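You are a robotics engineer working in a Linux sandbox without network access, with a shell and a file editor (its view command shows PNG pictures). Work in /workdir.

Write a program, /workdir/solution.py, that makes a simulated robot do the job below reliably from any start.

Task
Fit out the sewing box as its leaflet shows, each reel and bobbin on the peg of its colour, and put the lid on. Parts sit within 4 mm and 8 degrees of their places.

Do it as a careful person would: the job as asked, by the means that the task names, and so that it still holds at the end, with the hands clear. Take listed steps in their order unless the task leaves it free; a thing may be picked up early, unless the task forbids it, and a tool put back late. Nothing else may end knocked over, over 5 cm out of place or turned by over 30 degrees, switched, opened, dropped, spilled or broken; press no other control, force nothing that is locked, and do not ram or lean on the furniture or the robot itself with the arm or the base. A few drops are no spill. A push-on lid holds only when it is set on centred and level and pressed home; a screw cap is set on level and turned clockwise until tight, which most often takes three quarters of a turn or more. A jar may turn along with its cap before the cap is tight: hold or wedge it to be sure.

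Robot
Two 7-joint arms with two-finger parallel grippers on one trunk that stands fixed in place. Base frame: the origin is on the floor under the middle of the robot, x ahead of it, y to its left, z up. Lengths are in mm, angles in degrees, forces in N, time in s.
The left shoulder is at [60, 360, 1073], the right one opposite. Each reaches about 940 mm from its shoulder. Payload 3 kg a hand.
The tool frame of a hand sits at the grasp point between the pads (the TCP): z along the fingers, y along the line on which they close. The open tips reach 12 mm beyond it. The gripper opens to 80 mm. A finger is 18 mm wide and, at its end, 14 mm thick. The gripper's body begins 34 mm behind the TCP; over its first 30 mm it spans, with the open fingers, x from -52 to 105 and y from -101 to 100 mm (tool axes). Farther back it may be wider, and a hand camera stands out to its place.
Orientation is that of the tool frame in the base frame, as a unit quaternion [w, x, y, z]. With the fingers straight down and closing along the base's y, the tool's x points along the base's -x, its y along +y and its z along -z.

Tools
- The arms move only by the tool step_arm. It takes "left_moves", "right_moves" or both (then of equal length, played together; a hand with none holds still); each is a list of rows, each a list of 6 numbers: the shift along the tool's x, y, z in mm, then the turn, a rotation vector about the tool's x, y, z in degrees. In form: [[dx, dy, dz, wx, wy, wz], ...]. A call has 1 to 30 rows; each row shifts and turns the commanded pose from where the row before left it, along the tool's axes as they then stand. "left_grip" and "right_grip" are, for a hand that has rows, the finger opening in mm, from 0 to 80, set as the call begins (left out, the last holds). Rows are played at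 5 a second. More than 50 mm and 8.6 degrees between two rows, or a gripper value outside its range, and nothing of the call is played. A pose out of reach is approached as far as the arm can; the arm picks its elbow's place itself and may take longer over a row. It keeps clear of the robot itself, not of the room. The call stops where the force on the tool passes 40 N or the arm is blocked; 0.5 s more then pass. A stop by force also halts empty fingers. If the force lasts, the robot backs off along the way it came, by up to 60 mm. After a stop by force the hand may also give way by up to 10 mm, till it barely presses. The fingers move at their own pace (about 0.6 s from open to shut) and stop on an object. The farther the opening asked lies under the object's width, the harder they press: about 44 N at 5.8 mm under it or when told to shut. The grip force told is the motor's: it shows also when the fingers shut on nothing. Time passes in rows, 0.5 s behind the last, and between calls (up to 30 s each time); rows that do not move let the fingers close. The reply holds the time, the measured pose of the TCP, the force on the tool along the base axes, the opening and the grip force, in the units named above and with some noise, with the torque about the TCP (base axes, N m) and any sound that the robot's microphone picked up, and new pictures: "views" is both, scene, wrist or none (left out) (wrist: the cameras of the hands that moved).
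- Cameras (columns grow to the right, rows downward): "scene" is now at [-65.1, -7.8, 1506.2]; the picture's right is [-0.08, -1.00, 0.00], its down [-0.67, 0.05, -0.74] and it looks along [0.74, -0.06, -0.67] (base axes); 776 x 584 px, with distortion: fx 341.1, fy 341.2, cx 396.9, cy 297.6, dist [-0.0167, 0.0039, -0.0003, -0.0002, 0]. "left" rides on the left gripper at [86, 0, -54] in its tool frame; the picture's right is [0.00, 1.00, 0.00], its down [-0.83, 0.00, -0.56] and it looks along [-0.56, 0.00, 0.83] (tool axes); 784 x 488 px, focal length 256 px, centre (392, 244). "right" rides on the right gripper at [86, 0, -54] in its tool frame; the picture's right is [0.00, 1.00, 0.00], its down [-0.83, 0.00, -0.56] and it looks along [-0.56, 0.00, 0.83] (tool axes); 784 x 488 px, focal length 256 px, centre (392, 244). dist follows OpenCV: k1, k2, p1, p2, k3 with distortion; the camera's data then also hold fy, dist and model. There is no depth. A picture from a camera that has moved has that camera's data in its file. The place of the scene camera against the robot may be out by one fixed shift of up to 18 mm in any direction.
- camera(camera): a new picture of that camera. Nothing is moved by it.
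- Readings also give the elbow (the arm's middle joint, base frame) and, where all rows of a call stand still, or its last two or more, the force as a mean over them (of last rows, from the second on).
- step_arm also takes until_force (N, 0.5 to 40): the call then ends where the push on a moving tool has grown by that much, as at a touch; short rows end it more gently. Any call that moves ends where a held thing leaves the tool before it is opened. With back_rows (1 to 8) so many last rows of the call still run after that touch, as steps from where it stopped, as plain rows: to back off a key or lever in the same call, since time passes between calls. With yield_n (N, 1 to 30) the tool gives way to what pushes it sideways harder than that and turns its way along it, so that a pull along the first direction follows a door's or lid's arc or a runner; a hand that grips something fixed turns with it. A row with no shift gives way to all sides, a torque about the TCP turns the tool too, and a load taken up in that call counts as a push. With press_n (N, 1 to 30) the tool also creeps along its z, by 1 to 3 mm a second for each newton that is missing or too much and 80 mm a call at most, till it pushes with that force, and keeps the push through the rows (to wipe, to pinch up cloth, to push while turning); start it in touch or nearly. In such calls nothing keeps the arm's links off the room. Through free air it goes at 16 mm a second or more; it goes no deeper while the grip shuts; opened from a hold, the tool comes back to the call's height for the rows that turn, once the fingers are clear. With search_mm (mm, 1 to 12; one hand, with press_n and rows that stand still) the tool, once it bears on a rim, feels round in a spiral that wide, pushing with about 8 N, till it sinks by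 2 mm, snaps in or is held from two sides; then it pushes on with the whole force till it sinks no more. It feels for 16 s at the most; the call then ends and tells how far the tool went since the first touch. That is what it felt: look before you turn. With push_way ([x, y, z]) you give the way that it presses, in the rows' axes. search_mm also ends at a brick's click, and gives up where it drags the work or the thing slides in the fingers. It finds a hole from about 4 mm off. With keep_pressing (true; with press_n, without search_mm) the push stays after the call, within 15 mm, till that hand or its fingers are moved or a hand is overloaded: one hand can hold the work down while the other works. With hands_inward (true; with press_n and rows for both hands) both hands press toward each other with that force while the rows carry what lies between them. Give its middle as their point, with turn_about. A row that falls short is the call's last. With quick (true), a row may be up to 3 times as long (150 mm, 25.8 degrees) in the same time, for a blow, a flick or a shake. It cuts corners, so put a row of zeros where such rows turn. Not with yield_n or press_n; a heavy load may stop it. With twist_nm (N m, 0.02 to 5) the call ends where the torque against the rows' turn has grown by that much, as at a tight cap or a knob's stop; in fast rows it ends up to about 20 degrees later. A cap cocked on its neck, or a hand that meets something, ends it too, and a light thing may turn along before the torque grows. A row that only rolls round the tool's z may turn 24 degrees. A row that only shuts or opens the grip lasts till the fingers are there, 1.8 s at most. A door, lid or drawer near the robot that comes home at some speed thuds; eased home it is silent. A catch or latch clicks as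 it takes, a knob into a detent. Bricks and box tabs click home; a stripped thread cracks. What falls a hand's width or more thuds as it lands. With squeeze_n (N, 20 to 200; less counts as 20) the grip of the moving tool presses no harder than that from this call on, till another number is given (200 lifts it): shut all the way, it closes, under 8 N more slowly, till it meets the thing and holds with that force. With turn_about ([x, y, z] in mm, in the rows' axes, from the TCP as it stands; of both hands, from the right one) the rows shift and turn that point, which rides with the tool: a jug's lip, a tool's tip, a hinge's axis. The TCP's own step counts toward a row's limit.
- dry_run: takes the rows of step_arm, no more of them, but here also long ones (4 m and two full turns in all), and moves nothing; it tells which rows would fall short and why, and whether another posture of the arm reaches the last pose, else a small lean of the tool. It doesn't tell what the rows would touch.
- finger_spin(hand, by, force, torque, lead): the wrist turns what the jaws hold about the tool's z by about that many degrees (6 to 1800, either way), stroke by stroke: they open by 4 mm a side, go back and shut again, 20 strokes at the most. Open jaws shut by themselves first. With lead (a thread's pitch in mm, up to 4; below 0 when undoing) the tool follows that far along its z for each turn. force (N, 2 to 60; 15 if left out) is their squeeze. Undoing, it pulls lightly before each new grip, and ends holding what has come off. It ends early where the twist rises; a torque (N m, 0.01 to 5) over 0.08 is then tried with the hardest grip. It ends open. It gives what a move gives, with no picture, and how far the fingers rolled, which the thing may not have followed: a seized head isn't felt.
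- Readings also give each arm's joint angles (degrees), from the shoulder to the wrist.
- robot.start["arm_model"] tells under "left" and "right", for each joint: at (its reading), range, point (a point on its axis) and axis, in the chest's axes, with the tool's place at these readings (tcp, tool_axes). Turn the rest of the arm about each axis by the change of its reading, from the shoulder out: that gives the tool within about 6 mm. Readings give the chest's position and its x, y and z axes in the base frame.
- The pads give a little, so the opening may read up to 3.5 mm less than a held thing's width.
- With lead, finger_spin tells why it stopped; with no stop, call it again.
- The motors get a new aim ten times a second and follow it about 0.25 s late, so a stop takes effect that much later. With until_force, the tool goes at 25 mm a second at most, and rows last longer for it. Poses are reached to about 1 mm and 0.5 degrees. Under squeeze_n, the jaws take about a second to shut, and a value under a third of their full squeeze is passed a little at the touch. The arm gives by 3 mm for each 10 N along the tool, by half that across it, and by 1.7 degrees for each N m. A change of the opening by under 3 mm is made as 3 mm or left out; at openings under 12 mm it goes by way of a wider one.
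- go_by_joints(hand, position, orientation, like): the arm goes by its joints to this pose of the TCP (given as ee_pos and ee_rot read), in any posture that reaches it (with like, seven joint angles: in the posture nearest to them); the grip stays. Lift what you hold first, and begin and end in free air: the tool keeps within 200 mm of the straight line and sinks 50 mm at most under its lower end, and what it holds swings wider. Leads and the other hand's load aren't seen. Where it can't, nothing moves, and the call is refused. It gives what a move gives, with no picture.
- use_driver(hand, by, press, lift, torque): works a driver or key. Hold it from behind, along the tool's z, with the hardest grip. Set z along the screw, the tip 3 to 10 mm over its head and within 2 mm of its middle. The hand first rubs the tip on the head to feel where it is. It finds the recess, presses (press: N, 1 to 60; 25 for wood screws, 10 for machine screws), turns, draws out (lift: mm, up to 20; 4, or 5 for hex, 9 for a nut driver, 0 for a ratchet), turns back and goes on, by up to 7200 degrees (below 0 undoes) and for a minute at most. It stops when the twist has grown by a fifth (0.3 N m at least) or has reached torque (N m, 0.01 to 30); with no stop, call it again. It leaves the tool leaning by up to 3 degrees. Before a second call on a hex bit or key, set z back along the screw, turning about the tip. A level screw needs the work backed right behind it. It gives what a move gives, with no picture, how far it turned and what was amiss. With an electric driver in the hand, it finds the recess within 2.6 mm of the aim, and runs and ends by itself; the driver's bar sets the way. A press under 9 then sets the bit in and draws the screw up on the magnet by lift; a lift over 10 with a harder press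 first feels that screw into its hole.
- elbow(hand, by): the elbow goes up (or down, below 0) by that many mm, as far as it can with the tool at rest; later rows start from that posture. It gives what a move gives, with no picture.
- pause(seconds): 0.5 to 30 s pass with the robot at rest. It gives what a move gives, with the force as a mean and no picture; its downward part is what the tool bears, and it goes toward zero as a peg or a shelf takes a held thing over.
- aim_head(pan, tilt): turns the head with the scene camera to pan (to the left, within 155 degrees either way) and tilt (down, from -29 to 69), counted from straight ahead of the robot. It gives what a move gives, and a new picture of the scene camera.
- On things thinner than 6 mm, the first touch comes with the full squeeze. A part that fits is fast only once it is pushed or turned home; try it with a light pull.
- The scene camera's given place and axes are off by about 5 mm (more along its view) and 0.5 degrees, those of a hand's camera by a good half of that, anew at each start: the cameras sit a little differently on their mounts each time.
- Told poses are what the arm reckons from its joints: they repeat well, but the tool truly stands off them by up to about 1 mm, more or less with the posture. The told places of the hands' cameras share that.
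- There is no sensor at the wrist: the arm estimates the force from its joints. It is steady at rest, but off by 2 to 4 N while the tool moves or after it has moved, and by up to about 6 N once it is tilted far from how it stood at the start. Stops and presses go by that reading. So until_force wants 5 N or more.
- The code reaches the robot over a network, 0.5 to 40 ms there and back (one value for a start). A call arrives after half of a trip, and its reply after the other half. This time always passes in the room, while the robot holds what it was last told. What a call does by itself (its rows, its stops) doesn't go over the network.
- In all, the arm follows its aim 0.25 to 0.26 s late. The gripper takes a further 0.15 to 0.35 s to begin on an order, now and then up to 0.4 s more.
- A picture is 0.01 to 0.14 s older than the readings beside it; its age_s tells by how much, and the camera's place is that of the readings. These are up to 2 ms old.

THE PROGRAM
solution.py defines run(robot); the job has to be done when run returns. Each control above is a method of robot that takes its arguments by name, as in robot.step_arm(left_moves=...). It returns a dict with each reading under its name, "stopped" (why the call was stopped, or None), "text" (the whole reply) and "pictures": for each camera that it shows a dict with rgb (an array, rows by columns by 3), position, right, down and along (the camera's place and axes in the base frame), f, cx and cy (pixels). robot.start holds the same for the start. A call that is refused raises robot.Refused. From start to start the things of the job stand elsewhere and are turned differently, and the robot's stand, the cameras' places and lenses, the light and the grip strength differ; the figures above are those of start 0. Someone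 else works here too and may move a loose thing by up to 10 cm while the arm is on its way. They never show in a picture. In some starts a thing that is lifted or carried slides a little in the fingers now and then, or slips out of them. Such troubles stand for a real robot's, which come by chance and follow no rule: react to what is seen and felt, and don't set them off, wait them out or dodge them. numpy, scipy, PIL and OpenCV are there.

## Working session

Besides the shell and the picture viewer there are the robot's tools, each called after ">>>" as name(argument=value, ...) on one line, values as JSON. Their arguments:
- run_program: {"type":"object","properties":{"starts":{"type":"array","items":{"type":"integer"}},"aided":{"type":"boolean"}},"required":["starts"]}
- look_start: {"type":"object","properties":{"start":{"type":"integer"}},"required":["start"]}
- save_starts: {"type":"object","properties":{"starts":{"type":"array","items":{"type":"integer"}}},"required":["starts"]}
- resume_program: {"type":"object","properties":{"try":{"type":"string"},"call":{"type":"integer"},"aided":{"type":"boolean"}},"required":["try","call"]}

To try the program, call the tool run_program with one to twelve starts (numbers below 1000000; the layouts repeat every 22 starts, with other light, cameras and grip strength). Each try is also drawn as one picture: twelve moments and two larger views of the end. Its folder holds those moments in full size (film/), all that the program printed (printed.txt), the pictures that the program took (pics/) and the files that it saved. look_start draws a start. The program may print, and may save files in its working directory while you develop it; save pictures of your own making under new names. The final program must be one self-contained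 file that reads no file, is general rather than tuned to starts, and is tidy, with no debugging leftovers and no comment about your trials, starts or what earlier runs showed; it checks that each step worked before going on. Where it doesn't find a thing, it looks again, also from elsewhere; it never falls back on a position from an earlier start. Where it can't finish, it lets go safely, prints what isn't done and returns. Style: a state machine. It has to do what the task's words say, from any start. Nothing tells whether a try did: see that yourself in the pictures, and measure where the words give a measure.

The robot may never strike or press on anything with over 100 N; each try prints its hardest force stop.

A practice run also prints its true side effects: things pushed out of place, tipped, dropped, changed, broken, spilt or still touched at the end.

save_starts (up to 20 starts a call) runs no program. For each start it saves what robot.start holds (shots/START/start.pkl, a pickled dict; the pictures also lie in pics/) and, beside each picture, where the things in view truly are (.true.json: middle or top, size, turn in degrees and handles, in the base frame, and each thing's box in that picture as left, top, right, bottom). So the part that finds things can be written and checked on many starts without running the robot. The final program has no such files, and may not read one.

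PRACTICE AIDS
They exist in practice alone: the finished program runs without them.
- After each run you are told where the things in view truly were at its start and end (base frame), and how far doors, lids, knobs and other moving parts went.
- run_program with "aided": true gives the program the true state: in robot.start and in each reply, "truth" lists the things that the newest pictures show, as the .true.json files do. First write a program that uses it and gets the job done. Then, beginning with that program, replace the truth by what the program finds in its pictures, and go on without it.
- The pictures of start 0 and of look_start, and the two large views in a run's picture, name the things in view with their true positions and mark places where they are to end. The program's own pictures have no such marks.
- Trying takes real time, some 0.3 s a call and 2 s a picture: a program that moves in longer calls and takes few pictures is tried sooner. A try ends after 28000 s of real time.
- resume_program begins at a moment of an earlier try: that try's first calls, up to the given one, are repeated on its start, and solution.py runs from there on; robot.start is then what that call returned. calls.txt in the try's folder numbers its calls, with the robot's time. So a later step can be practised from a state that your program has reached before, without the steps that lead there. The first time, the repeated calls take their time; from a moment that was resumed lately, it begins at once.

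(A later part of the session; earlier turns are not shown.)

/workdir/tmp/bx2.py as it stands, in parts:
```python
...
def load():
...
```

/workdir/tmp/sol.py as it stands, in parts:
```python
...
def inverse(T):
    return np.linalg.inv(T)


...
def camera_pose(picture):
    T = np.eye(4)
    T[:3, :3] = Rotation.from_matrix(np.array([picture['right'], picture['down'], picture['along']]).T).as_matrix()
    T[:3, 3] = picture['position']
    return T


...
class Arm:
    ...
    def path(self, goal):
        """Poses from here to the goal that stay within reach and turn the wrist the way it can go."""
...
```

```bash
cd /workdir/tmp; export OMP_NUM_THREADS=1 OPENBLAS_NUM_THREADS=1; python3 fin.py 046
```

```text
046_start100 printed[] lid 0.85 [762.4 -12.4 770.6] lean 0.1 yaw 0.3 | box 0.71 [765.4 -13.8 740.9] tin 0.98 off [ 0.1 -1.4  0.7] lean 0.3
046_start101 printed[] lid 0.90 [765.1 -11.5 769.1] lean 0.4 yaw 0.1 | box 0.66 [766.2 -13.5 740.2] tin 0.85 off [ 0.1 -0.5  1.3] lean 0.5
046_start102 printed[] lid 0.81 [763.   -7.4 771. ] lean 0.3 yaw -0.6 | box 0.71 [766.4  -7.6 740.7] tin 0.95 off [ 0.2 -0.5  0.6] lean 0.3
046_start103 printed[] lid 0.96 [ 764.6 -108.6  770.3] lean 1.2 yaw 0.3 | box 0.62 [ 766.4 -110.2  741.1] tin 1.00 off [0.5 0.3 2.1] lean 0.4
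```

View /workdir/tmp/a.png

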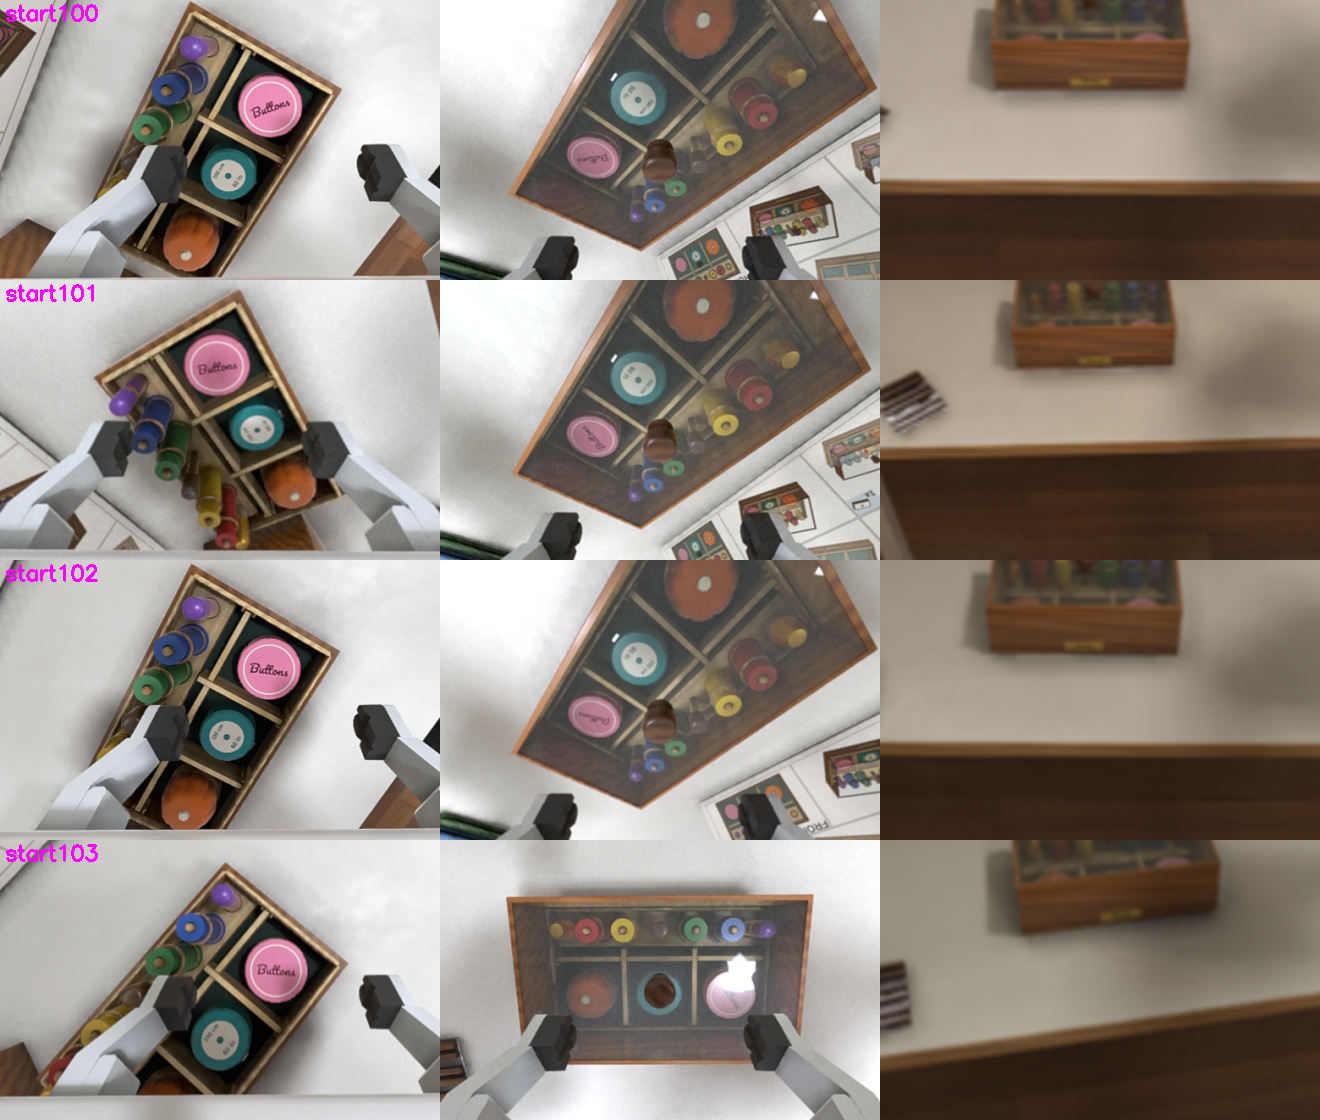

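```bash
cd /workdir/runs; for s in 100 101 102 103; do echo == $s; tail -14 046_start$s/calls.txt | cut -c1-150 | head -12; done; grep -c . 046_start103/calls.txt; grep -il "left the tool\|thud" 046_*/calls.txt; cat ../tmp/catches.py | head -30
```

```text
== 100
471 924.9 s step_arm
472 925.6 s step_arm
473 932.3 s step_arm
474 933.0 s step_arm
475 934.1 s step_arm
476 937.8 s step_arm
477 938.7 s step_arm
478 941.0 s step_arm
479 941.9 s step_arm
480 944.2 s step_arm
481 946.2 s step_arm
482 947.3 s step_arm
== 101
480 955.3 s step_arm
481 956.0 s step_arm
482 963.5 s step_arm
483 964.2 s step_arm
484 965.4 s step_arm
485 969.1 s step_arm
486 970.0 s step_arm
487 972.3 s step_arm
488 973.2 s step_arm
489 976.1 s step_arm
490 978.0 s step_arm
491 979.2 s step_arm
== 102
551 1113.6 s step_arm
552 1114.3 s step_arm
553 1121.3 s step_arm
554 1122.0 s step_arm
555 1123.1 s step_arm
556 1126.8 s step_arm
557 1127.9 s step_arm
558 1130.0 s step_arm
559 1131.0 s step_arm
560 1133.3 s step_arm
561 1135.2 s step_arm
562 1136.8 s step_arm
== 103
712 1560.6 s step_arm
713 1561.4 s step_arm
714 1568.5 s step_arm
715 1569.2 s step_arm
716 1570.3 s step_arm
717 1574.1 s step_arm
718 1575.0 s step_arm
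719 1577.1 s step_arm
720 1578.0 s step_arm
721 1580.5 s step_arm
722 1582.5 s step_arm
723 1583.6 s step_arm
725
import glob,re,sys
for f in sorted(glob.glob('/workdir/runs/0[2-9]*/log.txt')):
    L=open(f).read().split('\n');hold=None;o=[]
    for i,l in enumerate(L):
        if l.startswith('    plan'): hold=re.search(r'hold \[([^\]]*)\]',l).group(1).split();place=re.search(r'place \[([^\]]*)\]',l).group(1).split();tob=l.endswith('box')
        if l.startswith('STATE put_back'): tob=False
        if l.startswith('STATE insert') and sys.argv[1] in l and tob:
            j=i+1;zs=[]
            while L[j].startswith('  #'):
                if 'until_force' in L[j]: zs.append(float(re.search(r't\d+ \[([^\]]*)\]',L[j]).group(1).split(',')[2]))
                j+=1
            o.append(f"{l.split()[2][0]}{zs[-1]-748.5-float(hold[2]):.0f}"+('' if 'release' in L[j] else '!'+f'({float(place[0]):.0f},{float(place[1]):.0f})'))
    if any('!' in x or abs(float(x[1:]))>3 for x in o): print(f[14:-8],*o)
    else: print(end='.')
```

View /workdir/runs/046_start103/film.png

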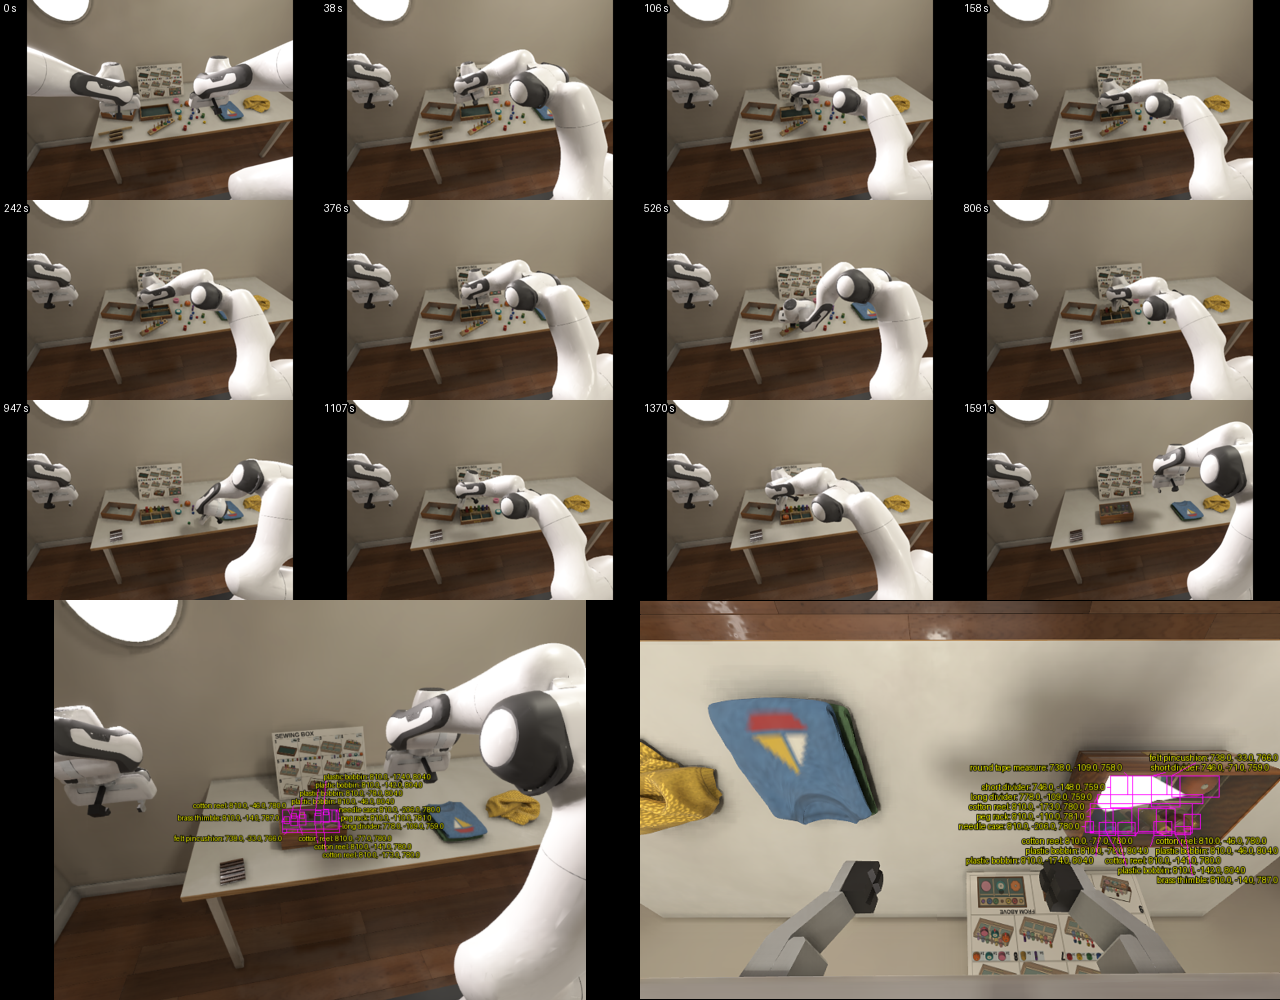

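```bash
cd /workdir/tmp; export OMP_NUM_THREADS=1 OPENBLAS_NUM_THREADS=1
cat > tl.py <<'EOF'
# timeline of unaided runs from picture poses: tl.py RUN [START]
import sys,glob,json,pickle,os
from sol import *
M=pickle.load(open('mount.pkl','rb'))
for d in sorted(glob.glob(f'/workdir/runs/{sys.argv[1]}_start{sys.argv[2] if len(sys.argv)>2 else "*"}'),key=lambda d:int(d.split('start')[1])):
    files=sorted((f for f in glob.glob(d+'/pics/*.json') if 'scene' not in f),key=lambda f:int(os.path.basename(f).split('_')[0]))[2:]
    P=[(int(os.path.basename(f).split('_')[0]),os.path.basename(f).split('_')[1][0],(camera_pose(json.load(open(f)))@inverse(M))[:3,3]) for f in files]
    if len(sys.argv)>2: print(' '.join(f'{k}{s}({p[0]:.0f},{p[1]:.0f},{p[2]:.0f})' for k,s,p in P[8:]))
    else:
        ep=[P[i][0] for i in range(8,len(P)-2) if all(abs(P[i+j][2][2]-900)<2.5 for j in range(3)) and abs(P[i-1][2][2]-900)>2.5]
        print(d[-3:],len(P),'searches at',ep,'lid rise %.1f'%(P[-1][2][2]-75-P[-4][2][2]))
EOF
python3 tl.py 046; python3 tl.py 046 103
```

```text
100 132 searches at [153, 250] lid rise 25.6
101 131 searches at [] lid rise 25.6
102 156 searches at [209, 221] lid rise 25.0
103 219 searches at [98, 145, 226, 236, 667] lid rise 25.7
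32r(761,-110,849) 38r(744,-110,859) 42r(656,188,845) 44r(655,187,778) 49r(656,187,767) 57r(811,-111,839) 59r(810,-112,807) 68r(809,-111,846) 71r(623,184,845) 73r(621,183,778) 78r(621,183,766) 84r(778,-71,839) 86r(780,-71,807) 98r(730,-143,899) 100r(788,-73,899) 102r(729,-3,899) 105r(751,-29,862) 107r(727,-78,862) 109r(759,-120,862) 112r(811,-112,862) 114r(801,-72,862) 118r(775,-73,858) 120r(775,-73,797) 125r(774,-73,777) 132r(777,-72,836) 134r(778,-71,805) 145r(729,-143,899) 147r(788,-73,899) 149r(729,-2,899) 152r(749,-29,868) 154r(727,-77,867) 156r(758,-119,867) 158r(811,-112,867) 161r(801,-71,868) 164r(775,-73,856) 167r(774,-73,799) 171r(774,-73,776) 178r(777,-72,836) 180r(776,-71,805) 188r(777,-71,844) 191r(771,-66,858) 194r(745,-112,859) 196r(774,-157,860) 198r(827,-151,860) 200r(816,-112,860) 203r(589,179,845) 205r(587,179,778) 209r(587,179,766) 214r(776,-149,837) 217r(777,-148,807) 226r(729,-220,899) 229r(789,-149,899) 231r(728,-79,899) 233r(647,-137,870) 236r(626,-207,898) 238r(685,-137,899) 241r(627,-67,899) 244r(648,-82,872) 246r(648,-81,821) 251r(649,-81,792) 257r(841,-111,867) 262r(648,-81,840) 264r(648,-81,808) 272r(648,-81,868) 275r(770,-65,859) 277r(743,-112,859) 279r(774,-156,859) 282r(826,-151,859) 284r(815,-111,859) 286r(648,-83,871) 288r(648,-83,820) 292r(648,-83,791) 299r(839,-113,867) 301r(839,-112,835) 308r(837,-110,877) 311r(770,-66,859) 313r(744,-112,860) 315r(773,-156,860) 317r(826,-152,860) 319r(815,-112,859) 323r(749,-111,847) 328r(712,-111,857) 330r(590,-293,847) 332r(590,-294,791) 336r(590,-295,767) 342r(809,-48,880) 344r(808,-48,848) 351r(809,-47,866) 353r(699,-289,846) 355r(699,-288,791) 359r(699,-288,767) 365r(810,-80,881) 367r(811,-79,848) 374r(811,-79,864) 376r(688,-470,846) 378r(688,-471,790) 383r(688,-471,768) 388r(810,-142,881) 390r(811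,-142,849) 395r(811,-142,880) 397r(810,-142,849) 402r(811,-142,880) 404r(811,-141,849) 412r(810,-142,865) 414r(740,-65,860) 416r(714,-112,859) 418r(745,-155,859) 420r(797,-149,859) 422r(812,-101,859) 425r(690,-374,846) 427r(690,-374,790) 431r(688,-375,767) 436r(810,-174,880) 438r(810,-175,848) 445r(810,-175,864) 447r(692,-423,833) 449r(692,-423,767) 454r(693,-423,754) 459r(810,-46,868) 461r(810,-46,836) 468r(810,-46,889) 470r(630,-460,834) 472r(630,-459,766) 476r(631,-459,754) 482r(810,-78,868) 484r(811,-78,836) 491r(811,-77,888) 493r(643,-343,834) 495r(643,-343,767) 499r(644,-344,755) 503r(811,-143,870) 505r(811,-143,837) 513r(810,-142,887) 515r(744,-412,833) 517r(746,-411,766) 521r(745,-411,753) 526r(810,-174,868) 528r(810,-175,836) 535r(810,-174,889) 538r(784,-422,860) 540r(784,-420,811) 544r(784,-420,781) 550r(810,-207,843) 552r(811,-207,811) 559r(811,-208,867) 561r(853,-345,837) 563r(853,-343,776) 567r(853,-344,757) 574r(810,-15,846) 576r(810,-16,815) 586r(853,-344,809) 588r(854,-343,774) 595r(854,-343,832) 598r(740,-65,860) 600r(714,-112,859) 602r(744,-156,859) 605r(797,-150,858) 607r(812,-102,858) 609r(853,-342,835) 611r(853,-342,776) 615r(854,-342,755) 621r(810,-15,844) 623r(810,-16,812) 630r(809,-15,872) 633r(740,-67,859) 635r(713,-113,860) 637r(743,-157,859) 639r(797,-151,860) 641r(812,-102,859) 643r(866,-402,846) 645r(865,-400,790) 649r(865,-401,768) 655r(740,-34,842) 658r(739,-35,809) 665r(739,-34,865) 667r(717,-104,899) 669r(777,-33,899) 671r(717,37,899) 673r(708,11,866) 675r(688,-38,865) 677r(722,-79,866) 679r(774,-67,867) 681r(777,-20,866) 684r(738,-31,878) 686r(738,-31,808) 694r(716,-105,897) 696r(777,-35,897) 698r(716,36,898) 700r(738,-66,859) 702r(713,-112,859) 704r(742,-156,860) 706r(795,-150,859) 708r(810,-102,859) 710r(777,-297,842) 713r(778,-296,774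) 717r(778,-297,763) 722r(737,-112,837) 724r(737,-111,808) 731r(737,-110,862) 734r(929,-314,848) 736r(927,-313,782) 740r(927,-314,768) 746r(738,-188,844) 748r(740,-187,812) 756r(740,-187,868) 761l(854,170,893) 763l(854,168,833) 767l(854,169,815) 773l(767,-108,891) 775l(766,-108,857) 784l(766,-109,916)
```

>>> run_program(starts=[104,105,106,107])

```text
start 104: the program ran to its end; ended at 1130 s after 548 calls; force stops 0; side effects: none; picture: runs/047_start104/film.png
truly, at the start (base frame, mm): long divider middle [667.0, 286.0, 755.0], turned -80.0 degrees; short divider middle [600.0, 274.0, 755.0], turned -80.0 degrees; short divider middle [634.0, 280.0, 755.0], turned -80.0 degrees; peg rack middle [612.0, -6.0, 773.0], turned -98.0 degrees; cotton reel middle [735.0, -290.0, 758.0], turned 75.0 degrees; plastic bobbin middle [641.0, -256.0, 746.0], turned 111.0 degrees; cotton reel middle [679.0, -85.0, 758.0], turned 112.0 degrees; plastic bobbin middle [631.0, -345.0, 746.0], turned 77.0 degrees; cotton reel middle [716.0, -368.0, 758.0], turned 60.0 degrees; plastic bobbin middle [739.0, -168.0, 746.0], turned 101.0 degrees; cotton reel middle [683.0, -213.0, 758.0], turned 103.0 degrees; plastic bobbin middle [764.0, -336.0, 746.0], turned 107.0 degrees; brass thimble middle [696.0, -162.0, 751.0], turned 126.0 degrees; needle case middle [836.0, -285.0, 768.0], turned 73.0 degrees; felt pincushion middle [852.0, -344.0, 758.0], turned -95.0 degrees; round tape measure middle [812.0, -221.0, 750.0], turned -81.0 degrees
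truly, at the end (base frame, mm): long divider middle [779.0, -12.0, 759.0], turned -90.0 degrees; short divider middle [746.0, -51.0, 759.0], turned 0.0 degrees; short divider middle [746.0, 26.0, 759.0], turned 0.0 degrees; peg rack middle [811.0, -12.0, 781.0], turned -90.0 degrees; cotton reel middle [811.0, 52.0, 780.0], turned 76.0 degrees; plastic bobbin middle [811.0, 52.0, 804.0], turned -176.0 degrees; cotton reel middle [811.0, 20.0, 780.0], turned -39.0 degrees; plastic bobbin middle [811.0, 20.0, 804.0], turned -3.0 degrees; cotton reel middle [812.0, -44.0, 780.0], turned 80.0 degrees; plastic bobbin middle [811.0, -44.0, 804.0], turned 42.0 degrees; cotton reel middle [812.0, -75.0, 780.0], turned 113.0 degrees; plastic bobbin middle [812.0, -76.0, 804.0], turned 127.0 degrees; brass thimble middle [810.0, 84.0, 787.0], turned 127.0 degrees; needle case middle [812.0, -107.0, 780.0], turned 93.0 degrees; felt pincushion middle [739.0, 65.0, 766.0], turned -75.0 degrees; round tape measure middle [739.0, -13.0, 758.0], turned -88.0 degrees

start 105: the program ran to its end; ended at 1009 s after 496 calls; force stops 0; side effects: none; picture: runs/047_start105/film.png
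truly, at the start (base frame, mm): long divider middle [702.0, 255.0, 755.0], turned -73.0 degrees; short divider middle [636.0, 235.0, 755.0], turned -73.0 degrees; short divider middle [669.0, 245.0, 755.0], turned -73.0 degrees; peg rack middle [646.0, -40.0, 773.0], turned -104.0 degrees; cotton reel middle [702.0, -282.0, 758.0], turned 98.0 degrees; plastic bobbin middle [590.0, -222.0, 746.0], turned 109.0 degrees; cotton reel middle [749.0, -160.0, 758.0], turned 90.0 degrees; plastic bobbin middle [764.0, -423.0, 746.0], turned 60.0 degrees; cotton reel middle [585.0, -277.0, 758.0], turned 58.0 degrees; plastic bobbin middle [630.0, -212.0, 746.0], turned 78.0 degrees; cotton reel middle [720.0, -208.0, 758.0], turned 99.0 degrees; plastic bobbin middle [640.0, -354.0, 746.0], turned 68.0 degrees; brass thimble middle [681.0, -200.0, 751.0], turned 98.0 degrees; needle case middle [726.0, -327.0, 768.0], turned 93.0 degrees; felt pincushion middle [873.0, -319.0, 758.0], turned -131.0 degrees; round tape measure middle [786.0, -225.0, 750.0], turned -91.0 degrees
truly, at the end (base frame, mm): long divider middle [778.0, -8.0, 759.0], turned -90.0 degrees; short divider middle [745.0, -46.0, 759.0], turned 0.0 degrees; short divider middle [745.0, 30.0, 759.0], turned 0.0 degrees; peg rack middle [809.0, -8.0, 781.0], turned -89.0 degrees; cotton reel middle [809.0, 56.0, 780.0], turned 137.0 degrees; plastic bobbin middle [809.0, 56.0, 804.0], turned 94.0 degrees; cotton reel middle [809.0, 24.0, 780.0], turned 90.0 degrees; plastic bobbin middle [809.0, 23.0, 804.0], turned 149.0 degrees; cotton reel middle [810.0, -40.0, 780.0], turned 66.0 degrees; plastic bobbin middle [810.0, -40.0, 804.0], turned 88.0 degrees; cotton reel middle [810.0, -72.0, 780.0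], turned 129.0 degrees; plastic bobbin middle [810.0, -72.0, 804.0], turned 78.0 degrees; brass thimble middle [808.0, 88.0, 787.0], turned 58.0 degrees; needle case middle [810.0, -105.0, 780.0], turned 113.0 degrees; felt pincushion middle [739.0, 69.0, 766.0], turned -121.0 degrees; round tape measure middle [739.0, -8.0, 758.0], turned -91.0 degrees

start 106: the program ran to its end; ended at 1148 s after 541 calls; force stops 0; side effects: none; picture: runs/047_start106/film.png
truly, at the start (base frame, mm): long divider middle [695.0, 240.0, 755.0], turned -74.0 degrees; short divider middle [630.0, 222.0, 755.0], turned -74.0 degrees; short divider middle [663.0, 231.0, 755.0], turned -74.0 degrees; peg rack middle [647.0, -40.0, 773.0], turned -88.0 degrees; cotton reel middle [718.0, -294.0, 758.0], turned 77.0 degrees; plastic bobbin middle [581.0, -246.0, 746.0], turned 85.0 degrees; cotton reel middle [677.0, -181.0, 758.0], turned 87.0 degrees; plastic bobbin middle [726.0, -434.0, 746.0], turned 76.0 degrees; cotton reel middle [678.0, -399.0, 758.0], turned 101.0 degrees; plastic bobbin middle [634.0, -237.0, 746.0], turned 63.0 degrees; cotton reel middle [769.0, -165.0, 758.0], turned 100.0 degrees; plastic bobbin middle [673.0, -283.0, 746.0], turned 73.0 degrees; brass thimble middle [788.0, -307.0, 751.0], turned 94.0 degrees; needle case middle [717.0, -353.0, 768.0], turned 111.0 degrees; felt pincushion middle [862.0, -332.0, 758.0], turned -126.0 degrees; round tape measure middle [778.0, -227.0, 750.0], turned -104.0 degrees
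truly, at the end (base frame, mm): long divider middle [776.0, -8.0, 759.0], turned -90.0 degrees; short divider middle [744.0, -47.0, 759.0], turned 0.0 degrees; short divider middle [743.0, 30.0, 759.0], turned 0.0 degrees; peg rack middle [808.0, -7.0, 781.0], turned -90.0 degrees; cotton reel middle [808.0, 58.0, 780.0], turned 66.0 degrees; plastic bobbin middle [808.0, 57.0, 804.0], turned -165.0 degrees; cotton reel middle [808.0, 24.0, 780.0], turned 87.0 degrees; plastic bobbin middle [808.0, 25.0, 804.0], turned -165.0 degrees; cotton reel middle [809.0, -38.0, 780.0], turned 131.0 degrees; plastic bobbin middle [808.0, -39.0, 804.0], turned 72.0 degrees; cotton reel middle [809.0, -70.0, 780.0], turned 108.0 degrees; plastic bobbin middle [808.0, -71.0, 804.0], turned 72.0 degrees; brass thimble middle [807.0, 89.0, 787.0], turned 113.0 degrees; needle case middle [808.0, -103.0, 780.0], turned 131.0 degrees; felt pincushion middle [736.0, 69.0, 766.0], turned -106.0 degrees; round tape measure middle [737.0, -8.0, 758.0], turned -89.0 degrees

start 107: the program ran to its end; ended at 973 s after 488 calls; force stops 0; side effects: none; picture: runs/047_start107/film.png
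truly, at the start (base frame, mm): long divider middle [657.0, 281.0, 755.0], turned -56.0 degrees; short divider middle [601.0, 243.0, 755.0], turned -56.0 degrees; short divider middle [629.0, 262.0, 755.0], turned -56.0 degrees; peg rack middle [632.0, 4.0, 773.0], turned -76.0 degrees; cotton reel middle [717.0, -289.0, 758.0], turned 87.0 degrees; plastic bobbin middle [584.0, -250.0, 746.0], turned 69.0 degrees; cotton reel middle [632.0, -146.0, 758.0], turned 97.0 degrees; plastic bobbin middle [582.0, -311.0, 746.0], turned 63.0 degrees; cotton reel middle [801.0, -386.0, 758.0], turned 129.0 degrees; plastic bobbin middle [586.0, -202.0, 746.0], turned 101.0 degrees; cotton reel middle [680.0, -203.0, 758.0], turned 62.0 degrees; plastic bobbin middle [633.0, -352.0, 746.0], turned 125.0 degrees; brass thimble middle [791.0, -304.0, 751.0], turned 105.0 degrees; needle case middle [731.0, -232.0, 768.0], turned 75.0 degrees; felt pincushion middle [878.0, -309.0, 758.0], turned -126.0 degrees; round tape measure middle [793.0, -216.0, 750.0], turned -54.0 degrees
truly, at the end (base frame, mm): long divider middle [777.0, -10.0, 759.0], turned -90.0 degrees; short divider middle [744.0, -48.0, 759.0], turned 0.0 degrees; short divider middle [745.0, 29.0, 759.0], turned 0.0 degrees; peg rack middle [809.0, -9.0, 781.0], turned -90.0 degrees; cotton reel middle [810.0, 55.0, 780.0], turned 86.0 degrees; plastic bobbin middle [810.0, 55.0, 804.0], turned 78.0 degrees; cotton reel middle [810.0, 22.0, 780.0], turned 116.0 degrees; plastic bobbin middle [810.0, 23.0, 804.0], turned -7.0 degrees; cotton reel middle [809.0, -41.0, 780.0], turned 149.0 degrees; plastic bobbin middle [809.0, -41.0, 804.0], turned 110.0 degrees; cotton reel middle [809.0, -73.0,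 780.0], turned 82.0 degrees; plastic bobbin middle [809.0, -73.0, 804.0], turned 144.0 degrees; brass thimble middle [809.0, 87.0, 787.0], turned 126.0 degrees; needle case middle [808.0, -106.0, 780.0], turned 84.0 degrees; felt pincushion middle [737.0, 67.0, 766.0], turned -136.0 degrees; round tape measure middle [737.0, -9.0, 758.0], turned -90.0 degrees
```

```bash
cd /workdir/tmp; export OMP_NUM_THREADS=1 OPENBLAS_NUM_THREADS=1; python3 fin.py 047; python3 tl.py 047
```

```text
047_start104 printed[] lid 0.91 [763.1 -12.9 771.1] lean 0.2 yaw -0.0 | box 0.64 [767.  -13.6 740.9] tin 1.00 off [-0.4  0.2  1.4] lean 0.5
047_start105 printed[] lid 0.86 [763.4  -7.9 770.6] lean 0.4 yaw -0.1 | box 0.63 [766.9  -9.5 741.1] tin 0.94 off [ 0.7 -0.6  0.7] lean 0.0
047_start106 printed[] lid 0.79 [760.   -6.1 770.5] lean 0.4 yaw 0.1 | box 0.64 [764.6  -7.9 741.3] tin 0.94 off [ 0.3 -1.3  0.8] lean 0.3
047_start107 printed[] lid 0.78 [760.4 -10.3 770. ] lean 0.3 yaw -0.1 | box 0.59 [764.8 -10.7 740.9] tin 1.00 off [-0.1 -0.5  2.5] lean 0.7
104 151 searches at [97, 144, 251] lid rise 24.5
105 133 searches at [130] lid rise 25.9
106 148 searches at [294] lid rise 25.0
107 129 searches at [] lid rise 25.0
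```

View /workdir/tmp/a.png

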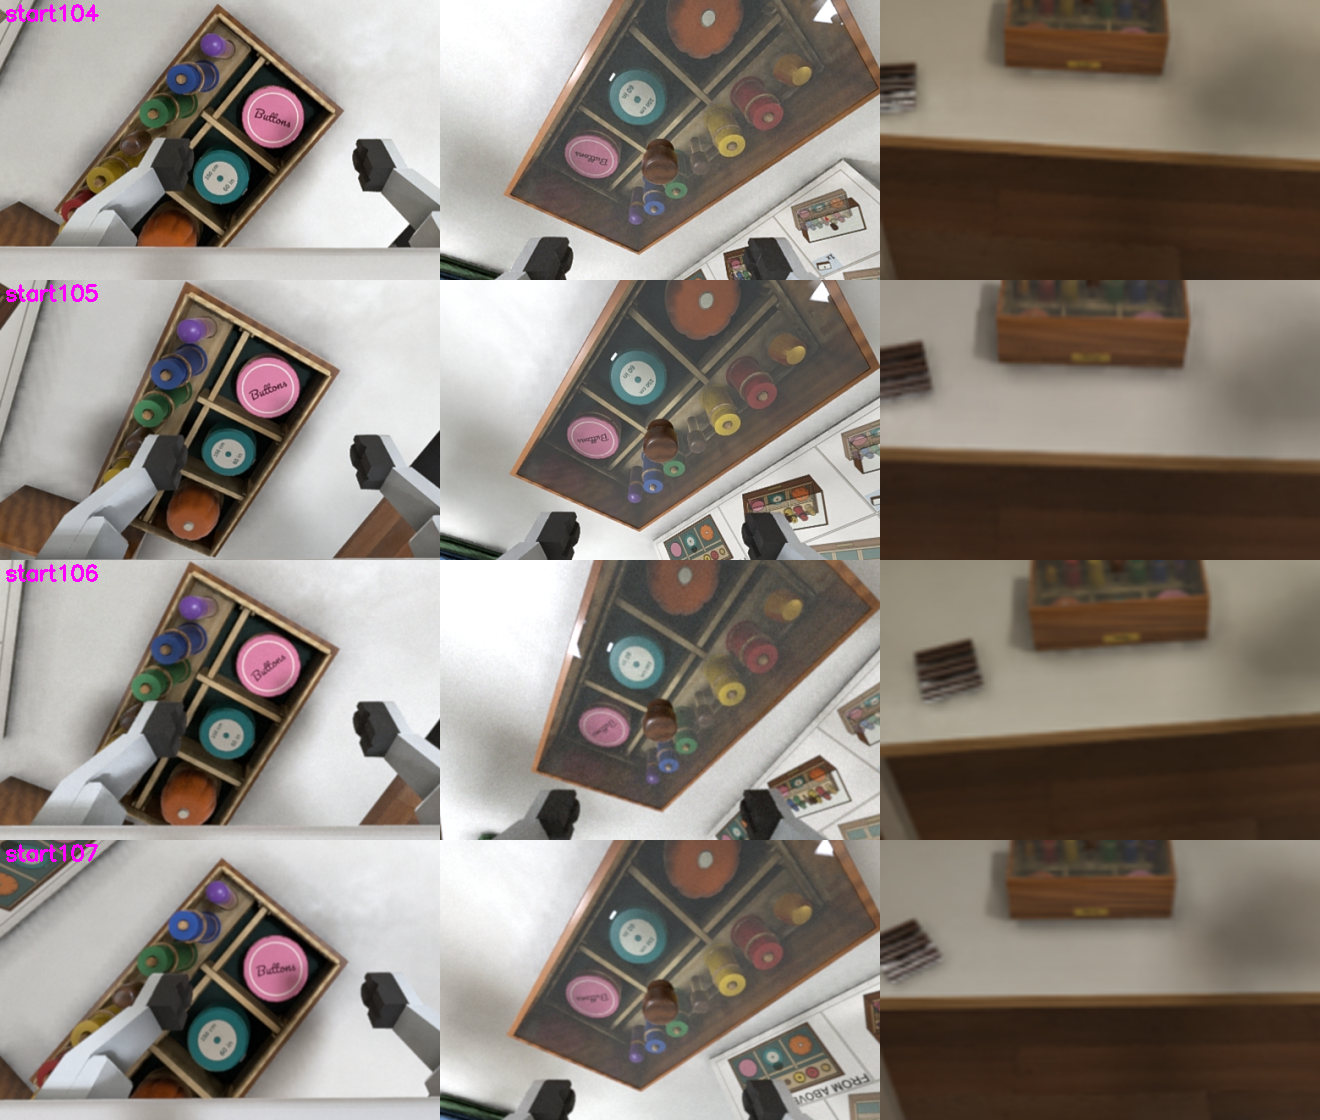

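```bash
cd /workdir/tmp; export OMP_NUM_THREADS=1 OPENBLAS_NUM_THREADS=1; for a in "046 100" "046 102" "047 104" "047 105" "047 106"; do echo "== $a"; python3 tl.py $a | cut -c1-1350; done; grep -n "def leaflet" -A30 ../src/*.py | cut -d- -f3- | cut -c1-150
```

```text
== 046 100
30r(759,-11,850) 36r(726,-11,860) 39r(630,223,844) 41r(630,225,780) 46r(631,225,765) 54r(793,-72,836) 57r(793,-71,805) 66r(793,-72,843) 71l(626,296,848) 74l(625,297,780) 79l(625,296,768) 85l(759,26,841) 87l(758,27,808) 95l(758,28,848) 98l(597,309,848) 100l(597,311,781) 105l(597,311,768) 112l(759,-48,839) 114l(760,-47,808) 123l(759,-46,847) 128r(672,47,872) 130r(672,48,822) 134r(673,48,791) 141r(823,-11,868) 144r(823,-13,840) 153r(729,-83,898) 155r(774,-19,898) 157r(728,59,899) 159r(732,-15,849) 165r(712,-16,860) 167r(684,-288,847) 169r(683,-287,791) 174r(683,-286,767) 179r(808,50,880) 182r(809,50,848) 189r(809,50,871) 194l(628,-116,849) 196l(628,-115,793) 200l(628,-115,768) 206l(808,19,881) 208l(808,19,850) 216l(808,18,872) 220r(736,-327,848) 222r(735,-327,792) 227r(735,-327,767) 232r(811,-47,881) 234r(811,-47,849) 242r(811,-46,867) 244r(710,-206,848) 246r(709,-206,792) 250r(689,-276,899) 252r(748,-205,899) 254r(687,-135,899) 256r(700,-291,848) 258r(700,-291,792) 262r(701,-291,768) 268r(811,-77,881) 270r(811,-77,850) 277r(810,-75,866) 280r(735,30,860) 282r(716,-20,860) 284r(749,-61,860) 286r(794,-51,860) 288r(778,-14,861) 295l(618,-232,836) 297l(617,-232,769) 301l(618,-232,755) 307l(808,53,870) 309l(807,53,838) 316l(807,53,892) 320r(675,-366,837) 323r(673,-366,767) 327r(675,-366,755) 332r(810,19,870) 334r(809,18,838) 341r(810,19
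== 046 102
31r(760,-10,851) 37r(723,-10,859) 42l(648,374,849) 45l(647,373,781) 50l(647,373,768) 58l(788,67,842) 61l(790,66,808) 68l(789,66,841) 71l(790,66,808) 78l(790,66,841) 80l(790,66,808) 89l(790,68,847) 93l(744,-48,860) 95l(728,-1,860) 98l(762,40,860) 100l(788,39,861) 102l(772,5,861) 105l(622,294,848) 108l(623,294,781) 112l(623,295,769) 118l(756,29,841) 121l(757,29,809) 129l(757,30,849) 131l(590,291,847) 134l(590,291,780) 138l(590,290,769) 144l(756,-48,842) 146l(756,-47,809) 154l(756,-47,850) 159r(670,-40,871) 161r(670,-40,821) 166r(670,-40,792) 172r(820,-9,868) 174r(820,-9,835) 182r(819,-10,876) 187l(730,-8,850) 192l(712,-9,858) 197r(690,-286,848) 199r(689,-286,791) 203r(690,-285,767) 209r(667,-356,899) 211r(727,-285,899) 213r(667,-214,899) 215r(689,-285,856) 217r(689,-286,792) 221r(668,-357,900) 223r(728,-286,899) 225r(668,-216,899) 228r(635,-310,847) 230r(635,-310,791) 235r(636,-310,767) 240r(809,55,880) 242r(810,55,848) 250r(810,56,876) 252r(734,34,860) 254r(714,-15,860) 256r(750,-55,860) 259r(790,-47,859) 261r(773,-11,860) 268l(694,-182,849) 270l(695,-182,793) 274l(694,-182,768) 279l(809,25,882) 281l(810,24,849) 289l(810,24,873) 293r(686,-344,847) 295r(686,-345,791) 300r(686,-345,767) 305r(809,-42,880) 307r(810,-41,848) 314r(810,-40,866) 317r(705,-242,848) 319r(704,-242,792) 323r(703,-242,768) 328r(809,-73,882) 330r(810,-72,849) 
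== 047 104
31r(759,-12,851) 37r(716,-11,861) 42l(656,345,849) 45l(655,345,782) 50l(655,345,769) 58l(781,50,840) 61l(781,51,810) 69l(781,51,850) 72l(632,281,847) 74l(632,281,780) 79l(632,280,769) 85l(748,27,842) 87l(748,27,809) 97l(727,98,899) 99l(780,31,900) 101l(728,-44,900) 104l(719,-14,869) 106l(697,33,869) 108l(730,75,869) 111l(782,65,869) 113l(778,23,868) 117l(746,27,860) 119l(746,27,799) 124l(745,27,780) 131l(748,29,839) 133l(750,30,806) 144l(727,99,900) 146l(780,32,899) 148l(727,-42,900) 151l(718,-14,870) 153l(697,35,869) 155l(730,76,870) 157l(782,66,870) 160l(779,23,869) 164l(744,27,857) 166l(745,27,800) 170l(745,27,778) 177l(747,29,840) 179l(748,30,807) 187l(748,30,847) 190l(736,-51,861) 193l(717,-1,861) 195l(751,39,861) 197l(785,37,862) 199l(769,1,861) 202l(598,274,847) 204l(598,273,781) 208l(599,274,769) 213l(746,-50,842) 216l(747,-50,809) 223l(746,-50,849) 228r(613,-9,872) 230r(612,-8,821) 234r(612,-8,791) 241r(811,-11,867) 243r(810,-11,835) 251r(729,-82,899) 254r(775,-18,898) 256r(729,59,899) 258r(734,-292,849) 260r(733,-293,792) 264r(734,-292,766) 270r(811,50,881) 272r(810,51,848) 279r(808,50,876) 281r(678,-87,858) 283r(677,-87,793) 288r(677,-87,777) 294r(810,21,889) 296r(809,20,858) 304r(809,20,900) 306r(716,-370,849) 308r(714,-369,793) 312r(714,-369,767) 318r(810,-47,881) 320r(809,-46,848) 327r(811,-46,868) 329r(682,-216,84
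== 047 105
31r(760,-12,850) 37r(719,-11,861) 42l(677,327,849) 45l(678,327,781) 50l(678,327,768) 58l(783,65,840) 61l(783,67,808) 69l(784,67,853) 72l(668,246,847) 75l(667,246,781) 79l(667,246,768) 85l(750,29,840) 88l(749,29,808) 96l(750,28,848) 99l(636,236,849) 101l(635,236,781) 106l(635,236,768) 111l(749,-48,840) 114l(749,-48,808) 122l(749,-47,847) 127r(646,-42,872) 130r(625,-111,899) 133r(686,-41,899) 135r(626,29,899) 138r(724,-10,850) 143r(712,-10,861) 148l(634,13,872) 150l(634,13,822) 155l(633,13,793) 161l(807,-9,868) 164l(806,-8,836) 169l(806,-9,868) 172l(807,-9,837) 177l(806,-10,869) 180l(806,-10,837) 187l(807,-7,875) 190l(734,-49,861) 192l(713,-0,861) 194l(748,40,861) 196l(782,37,861) 198l(769,-1,861) 204r(702,-284,856) 206r(701,-284,792) 210r(701,-283,775) 216r(809,54,889) 218r(808,54,857) 225r(808,52,874) 228r(750,-162,848) 230r(750,-162,792) 234r(750,-162,768) 239r(808,23,882) 241r(808,22,850) 249r(808,22,867) 251r(586,-278,848) 253r(584,-279,792) 258r(584,-280,768) 263r(807,-42,880) 265r(808,-41,849) 273r(808,-40,866) 275r(721,-211,848) 277r(719,-211,793) 281r(719,-210,768) 286r(810,-73,882) 289r(809,-73,850) 296r(810,-73,867) 302l(588,-223,835) 304l(587,-222,768) 308l(588,-223,755) 313l(808,57,869) 315l(807,57,840) 323l(808,56,892) 327r(762,-423,837) 329r(762,-424,768) 333r(763,-424,756) 339r(809,22,870) 341r(810,23,838) 348r(810
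== 047 106
31r(758,-11,851) 37r(711,-11,862) 42l(677,300,848) 45l(678,300,781) 50l(678,299,769) 57l(777,52,841) 60l(776,53,809) 68l(775,53,849) 71l(660,233,848) 73l(661,232,781) 78l(661,232,769) 84l(743,30,841) 86l(743,29,809) 95l(743,29,849) 98l(627,223,848) 100l(628,224,781) 105l(628,223,768) 110l(743,-47,839) 113l(743,-48,807) 121l(742,-48,848) 126r(648,-41,872) 128r(648,-41,821) 133r(647,-41,792) 140r(807,-10,867) 142r(807,-8,834) 150r(808,-9,874) 152r(719,-295,855) 155r(718,-296,792) 159r(718,-296,776) 165r(808,54,889) 167r(808,56,857) 175r(807,55,874) 181l(677,-180,847) 183l(676,-179,792) 187l(676,-179,768) 193l(807,26,881) 195l(806,26,850) 203l(806,26,870) 207r(679,-401,849) 209r(678,-401,793) 214r(677,-401,768) 219r(807,-41,881) 221r(808,-41,849) 229r(809,-39,866) 231r(770,-167,849) 233r(769,-167,792) 237r(769,-167,768) 243r(808,-71,882) 245r(809,-71,849) 250r(808,-70,881) 252r(809,-70,850) 258r(809,-70,881) 260r(809,-72,849) 267r(809,-71,866) 270r(733,34,860) 272r(714,-15,860) 274r(749,-55,861) 276r(790,-47,860) 278r(773,-10,860) 285l(582,-245,837) 287l(580,-244,770) 294r(580,-317,899) 296r(639,-246,899) 298r(579,-175,899) 303l(579,-327,838) 306l(577,-327,769) 310l(577,-327,757) 315l(808,60,873) 317l(808,60,840) 325l(808,59,892) 328l(734,-47,860) 330l(714,2,860) 332l(748,43,860) 334l(785,38,860) 336l(770,2,859) 343r(724,-433,837) 
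../src/p6_planning.py:50:def leaflet():
    """The steps in their order. A close fit is led in with one end low and clear, then drawn up to that wall."""
    depth = LIP_TOP - FLOOR
    divider_lead = ((2, 0, 30), (2, 0, 24), (-0.7, 0, 24), (-0.7, 0, 7))
    rack_lead = ((-3, 2.5, 33, 1.5), (-3, 2.5, 26.5, 1.5), (0.6, -1.2, 26.5, 1.5), (0.6, -1.2, 20, 1.5), (0, 0, 16))
    lid_lead = ((3.5, 3.5, 11, -1, 1.7), (3.5, 3.5, 5.7, -1, 1.7), (-1.5, -1.5, 5.7, -1, 1.7), (-1, -1, 2))
    steps = {'long divider': Step('box', pose(CROSS_X, 0, FLOOR), depth, 0,
                                  Grip(5, (22, 25), 180, ALONG, range(-90, 91, 15)))}
    for name, y in (('first short divider', GROOVE_Y), ('second short divider', -GROOVE_Y)):
        steps[name] = Step('box', pose(-19.7, y, FLOOR, 90), depth, 0,
                           Grip(5, (22, 25), 360, ALONG, range(-20, 21, 10)), divider_lead)
    steps['rack'] = Step('box', pose(RACK_X, 0, FLOOR), depth, 0, Grip(16, (53, 57), 360, ANYHOW), rack_lead)
    for colour, y in PEGS.items():
        steps[colour + ' reel'] = Step('rack', pose(0, y, BOARD), 52, 28, Grip(24, (28, 32, 36)))
    for colour, y in PEGS.items():
        steps[colour + ' bobbin'] = Step('rack', pose(0, y, BOARD + 36), 16, 7.5, Grip(19.5, (14, 15.5, 17)))
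    steps['needle case'] = Step('rack', pose(0, -POST_Y, BOARD - SOCKET), SOCKET, 3.5, Grip(16, (42, 47, 52)))
    steps['thimble'] = Step('rack', pose(0, POST_Y, 28), 13, 9, Grip(18, (15, 17, 19)))
    steps['pincushion'] = Step('box', pose(-26.5, 77, FLOOR), depth, 20, Grip(53, (28, 31)), loose=True, soft=True)
    steps['tape measure'] = Step('box', pose(-26.5, 0, FLOOR), depth, 20, Grip(52, (24, 21), 360, ANYHOW), loose=True)
    steps['button tin'] = Step('box', pose(-26.5, -77, FLOOR), depth, 20, Grip(54, (29, 26)), loose=True)
    steps['lid'] = Step('box', pose(0, 0, WALL_TOP), 5, 0, Grip(23, (71, 74), 360, ANYHOW), lid_lead, press=20)
    return steps


def edge_grip(divider, turn, headings, offsets):
    """The ways to take a divider that is turned over by this angle by its edges."""
    lying = divider.at(divider.rest(turn, 0))
    width, _, height = np.ptp(lying.corners(), axis=0)
    return Grip(width, np.linspace(13.7, max(height + 4, 15.7), 3), 360, headings, offsets, frame=inverse(lying.pose))
```

```bash
cd /workdir/tmp; sed -n 92,160p ../src/p5_arm.py; python3 - <<'EOF'
import cv2,glob,numpy as np
rows=[]
for d,ks in (('046_start103',(86,105,109,134)),('047_start104',(87,104,108,133)),('046_start103',(574,576,586,588))):
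    r=[]
    for k in ks:
        f=[g for g in glob.glob(f'/workdir/runs/{d}/pics/{k:03d}_*.png') if 'scene' not in g][0]
        im=cv2.imread(f)[30:420,182:602].copy();cv2.putText(im,f'{d[-3:]}:{k}',(5,20),0,.7,(255,0,255),2);r.append(im)
    rows.append(np.hstack(r))
cv2.imwrite('a.png',np.vstack(rows))
EOF
sed -n 535,556p ../runs/046_start103/calls.txt
```

```text
        poses = []
        for share in np.arange(1, count) / count:
            point, tilt, twist = (a + share * (b - a) for a, b in (points, tilts, twists))
            tool = tool_pose(point, twist + self.bearing(point) - 45 * self.sign, tilt)
            poses.append(self.drawn_in(tool, max(REACH - 8, *self.stretch(ends))))
        return np.array([self.pose, *poses, goal])

    def step(self, rows, opening=None, **options):
        options[self.side + '_moves'] = rows
        if opening is not None:
            options[self.side + '_grip'] = float(np.clip(opening, 0, 80))
        reply = self.robot.step_arm(**options)
        self.read(reply)
        for row in rows:
            self.aim = self.aim @ screw(row)
        miss = inverse(self.aim) @ self.pose
        trust = 1.0 if self.stopped or self.short else 0.25
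        self.aim = self.aim @ screw(trust * np.r_[miss[:3, 3], rotation_of(miss)])
        return reply

    def follow(self, poses, stride=25.0, **options):
        """Goes through the poses in straight lines. Tells whether nothing stopped the arm."""
        rows, at = [], self.aim
        for goal in poses:
            turn, shift = rotation_of(inverse(at) @ goal), goal[:3, 3] - at[:3, 3]
            count = int(max(norm(shift) / stride, norm(turn) / 7)) + 1
            for k in range(count):
                axes = (at @ screw([0, 0, 0, *(turn * k / count)]))[:3, :3]
                rows.append((np.r_[shift @ axes, turn] / count).tolist())
            at = goal
        rows.append(STILL)
        for k in range(0, len(rows), 30):
            self.step(rows[k:k + 30], **options)
            if self.stopped:
                return False
        if self.short and norm(self.pose[:3, 3] - at[:3, 3]) > 3:
            raise Hindered
        return True

    def swing(self, goal):
        """Goes by the joints to the goal, in a posture far from their limits. Tells whether it got there."""
        orientation = np.roll(Rotation.from_matrix(goal[:3, :3]).as_quat(), 1)
        with contextlib.suppress(self.robot.Refused):
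            self.read(self.robot.go_by_joints(hand=self.side, position=goal[:3, 3].tolist(),
                                              orientation=orientation.tolist(), like=POSTURE))
            self.aim = self.pose.copy()
        return norm(self.pose[:3, 3] - goal[:3, 3]) < 5

    def roll_over(self):
        """Rolls the wrist by half a turn, the way that it has room to."""
        quarter = pose(yaw=90 * self.sign * np.sign(self.joints[6] + 45.01))
        return self.follow([self.pose @ quarter, self.pose @ quarter @ quarter])

    def reach_out(self, offer):
        """Goes from home to an offering pose, if need be by way of the other one. Tells whether it got there."""
        self.swing(self.home)
        return self.swing(offer) or self.swing(offer @ pose(yaw=180)) and self.roll_over()

    def withdraw(self):
        """Goes home from an offering pose."""
        if not (self.swing(self.home) or self.roll_over() and self.swing(self.home)):
            raise Hindered

    def hand(self, name='hand'):
        return Thing(name, hand_solids(round(self.opening)), self.pose.copy())

    def grip(self, opening, **options):
        self.step([STILL] * 6, opening, **options)

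535 1137.3 s step_arm
536 1139.8 s step_arm
537 1140.7 s step_arm
538 1142.8 s step_arm
539 1145.0 s step_arm
540 1146.1 s step_arm
541 1146.8 s step_arm
542 1153.5 s step_arm
543 1154.5 s step_arm
544 1155.2 s step_arm
545 1158.7 s step_arm
546 1159.4 s step_arm
547 1163.2 s step_arm
548 1163.9 s step_arm
549 1167.4 s step_arm
550 1168.1 s step_arm
551 1171.4 s step_arm
552 1172.1 s step_arm
553 1192.2 s step_arm
554 1192.9 s step_arm
555 1196.0 s step_arm
556 1196.8 s step_arm
```

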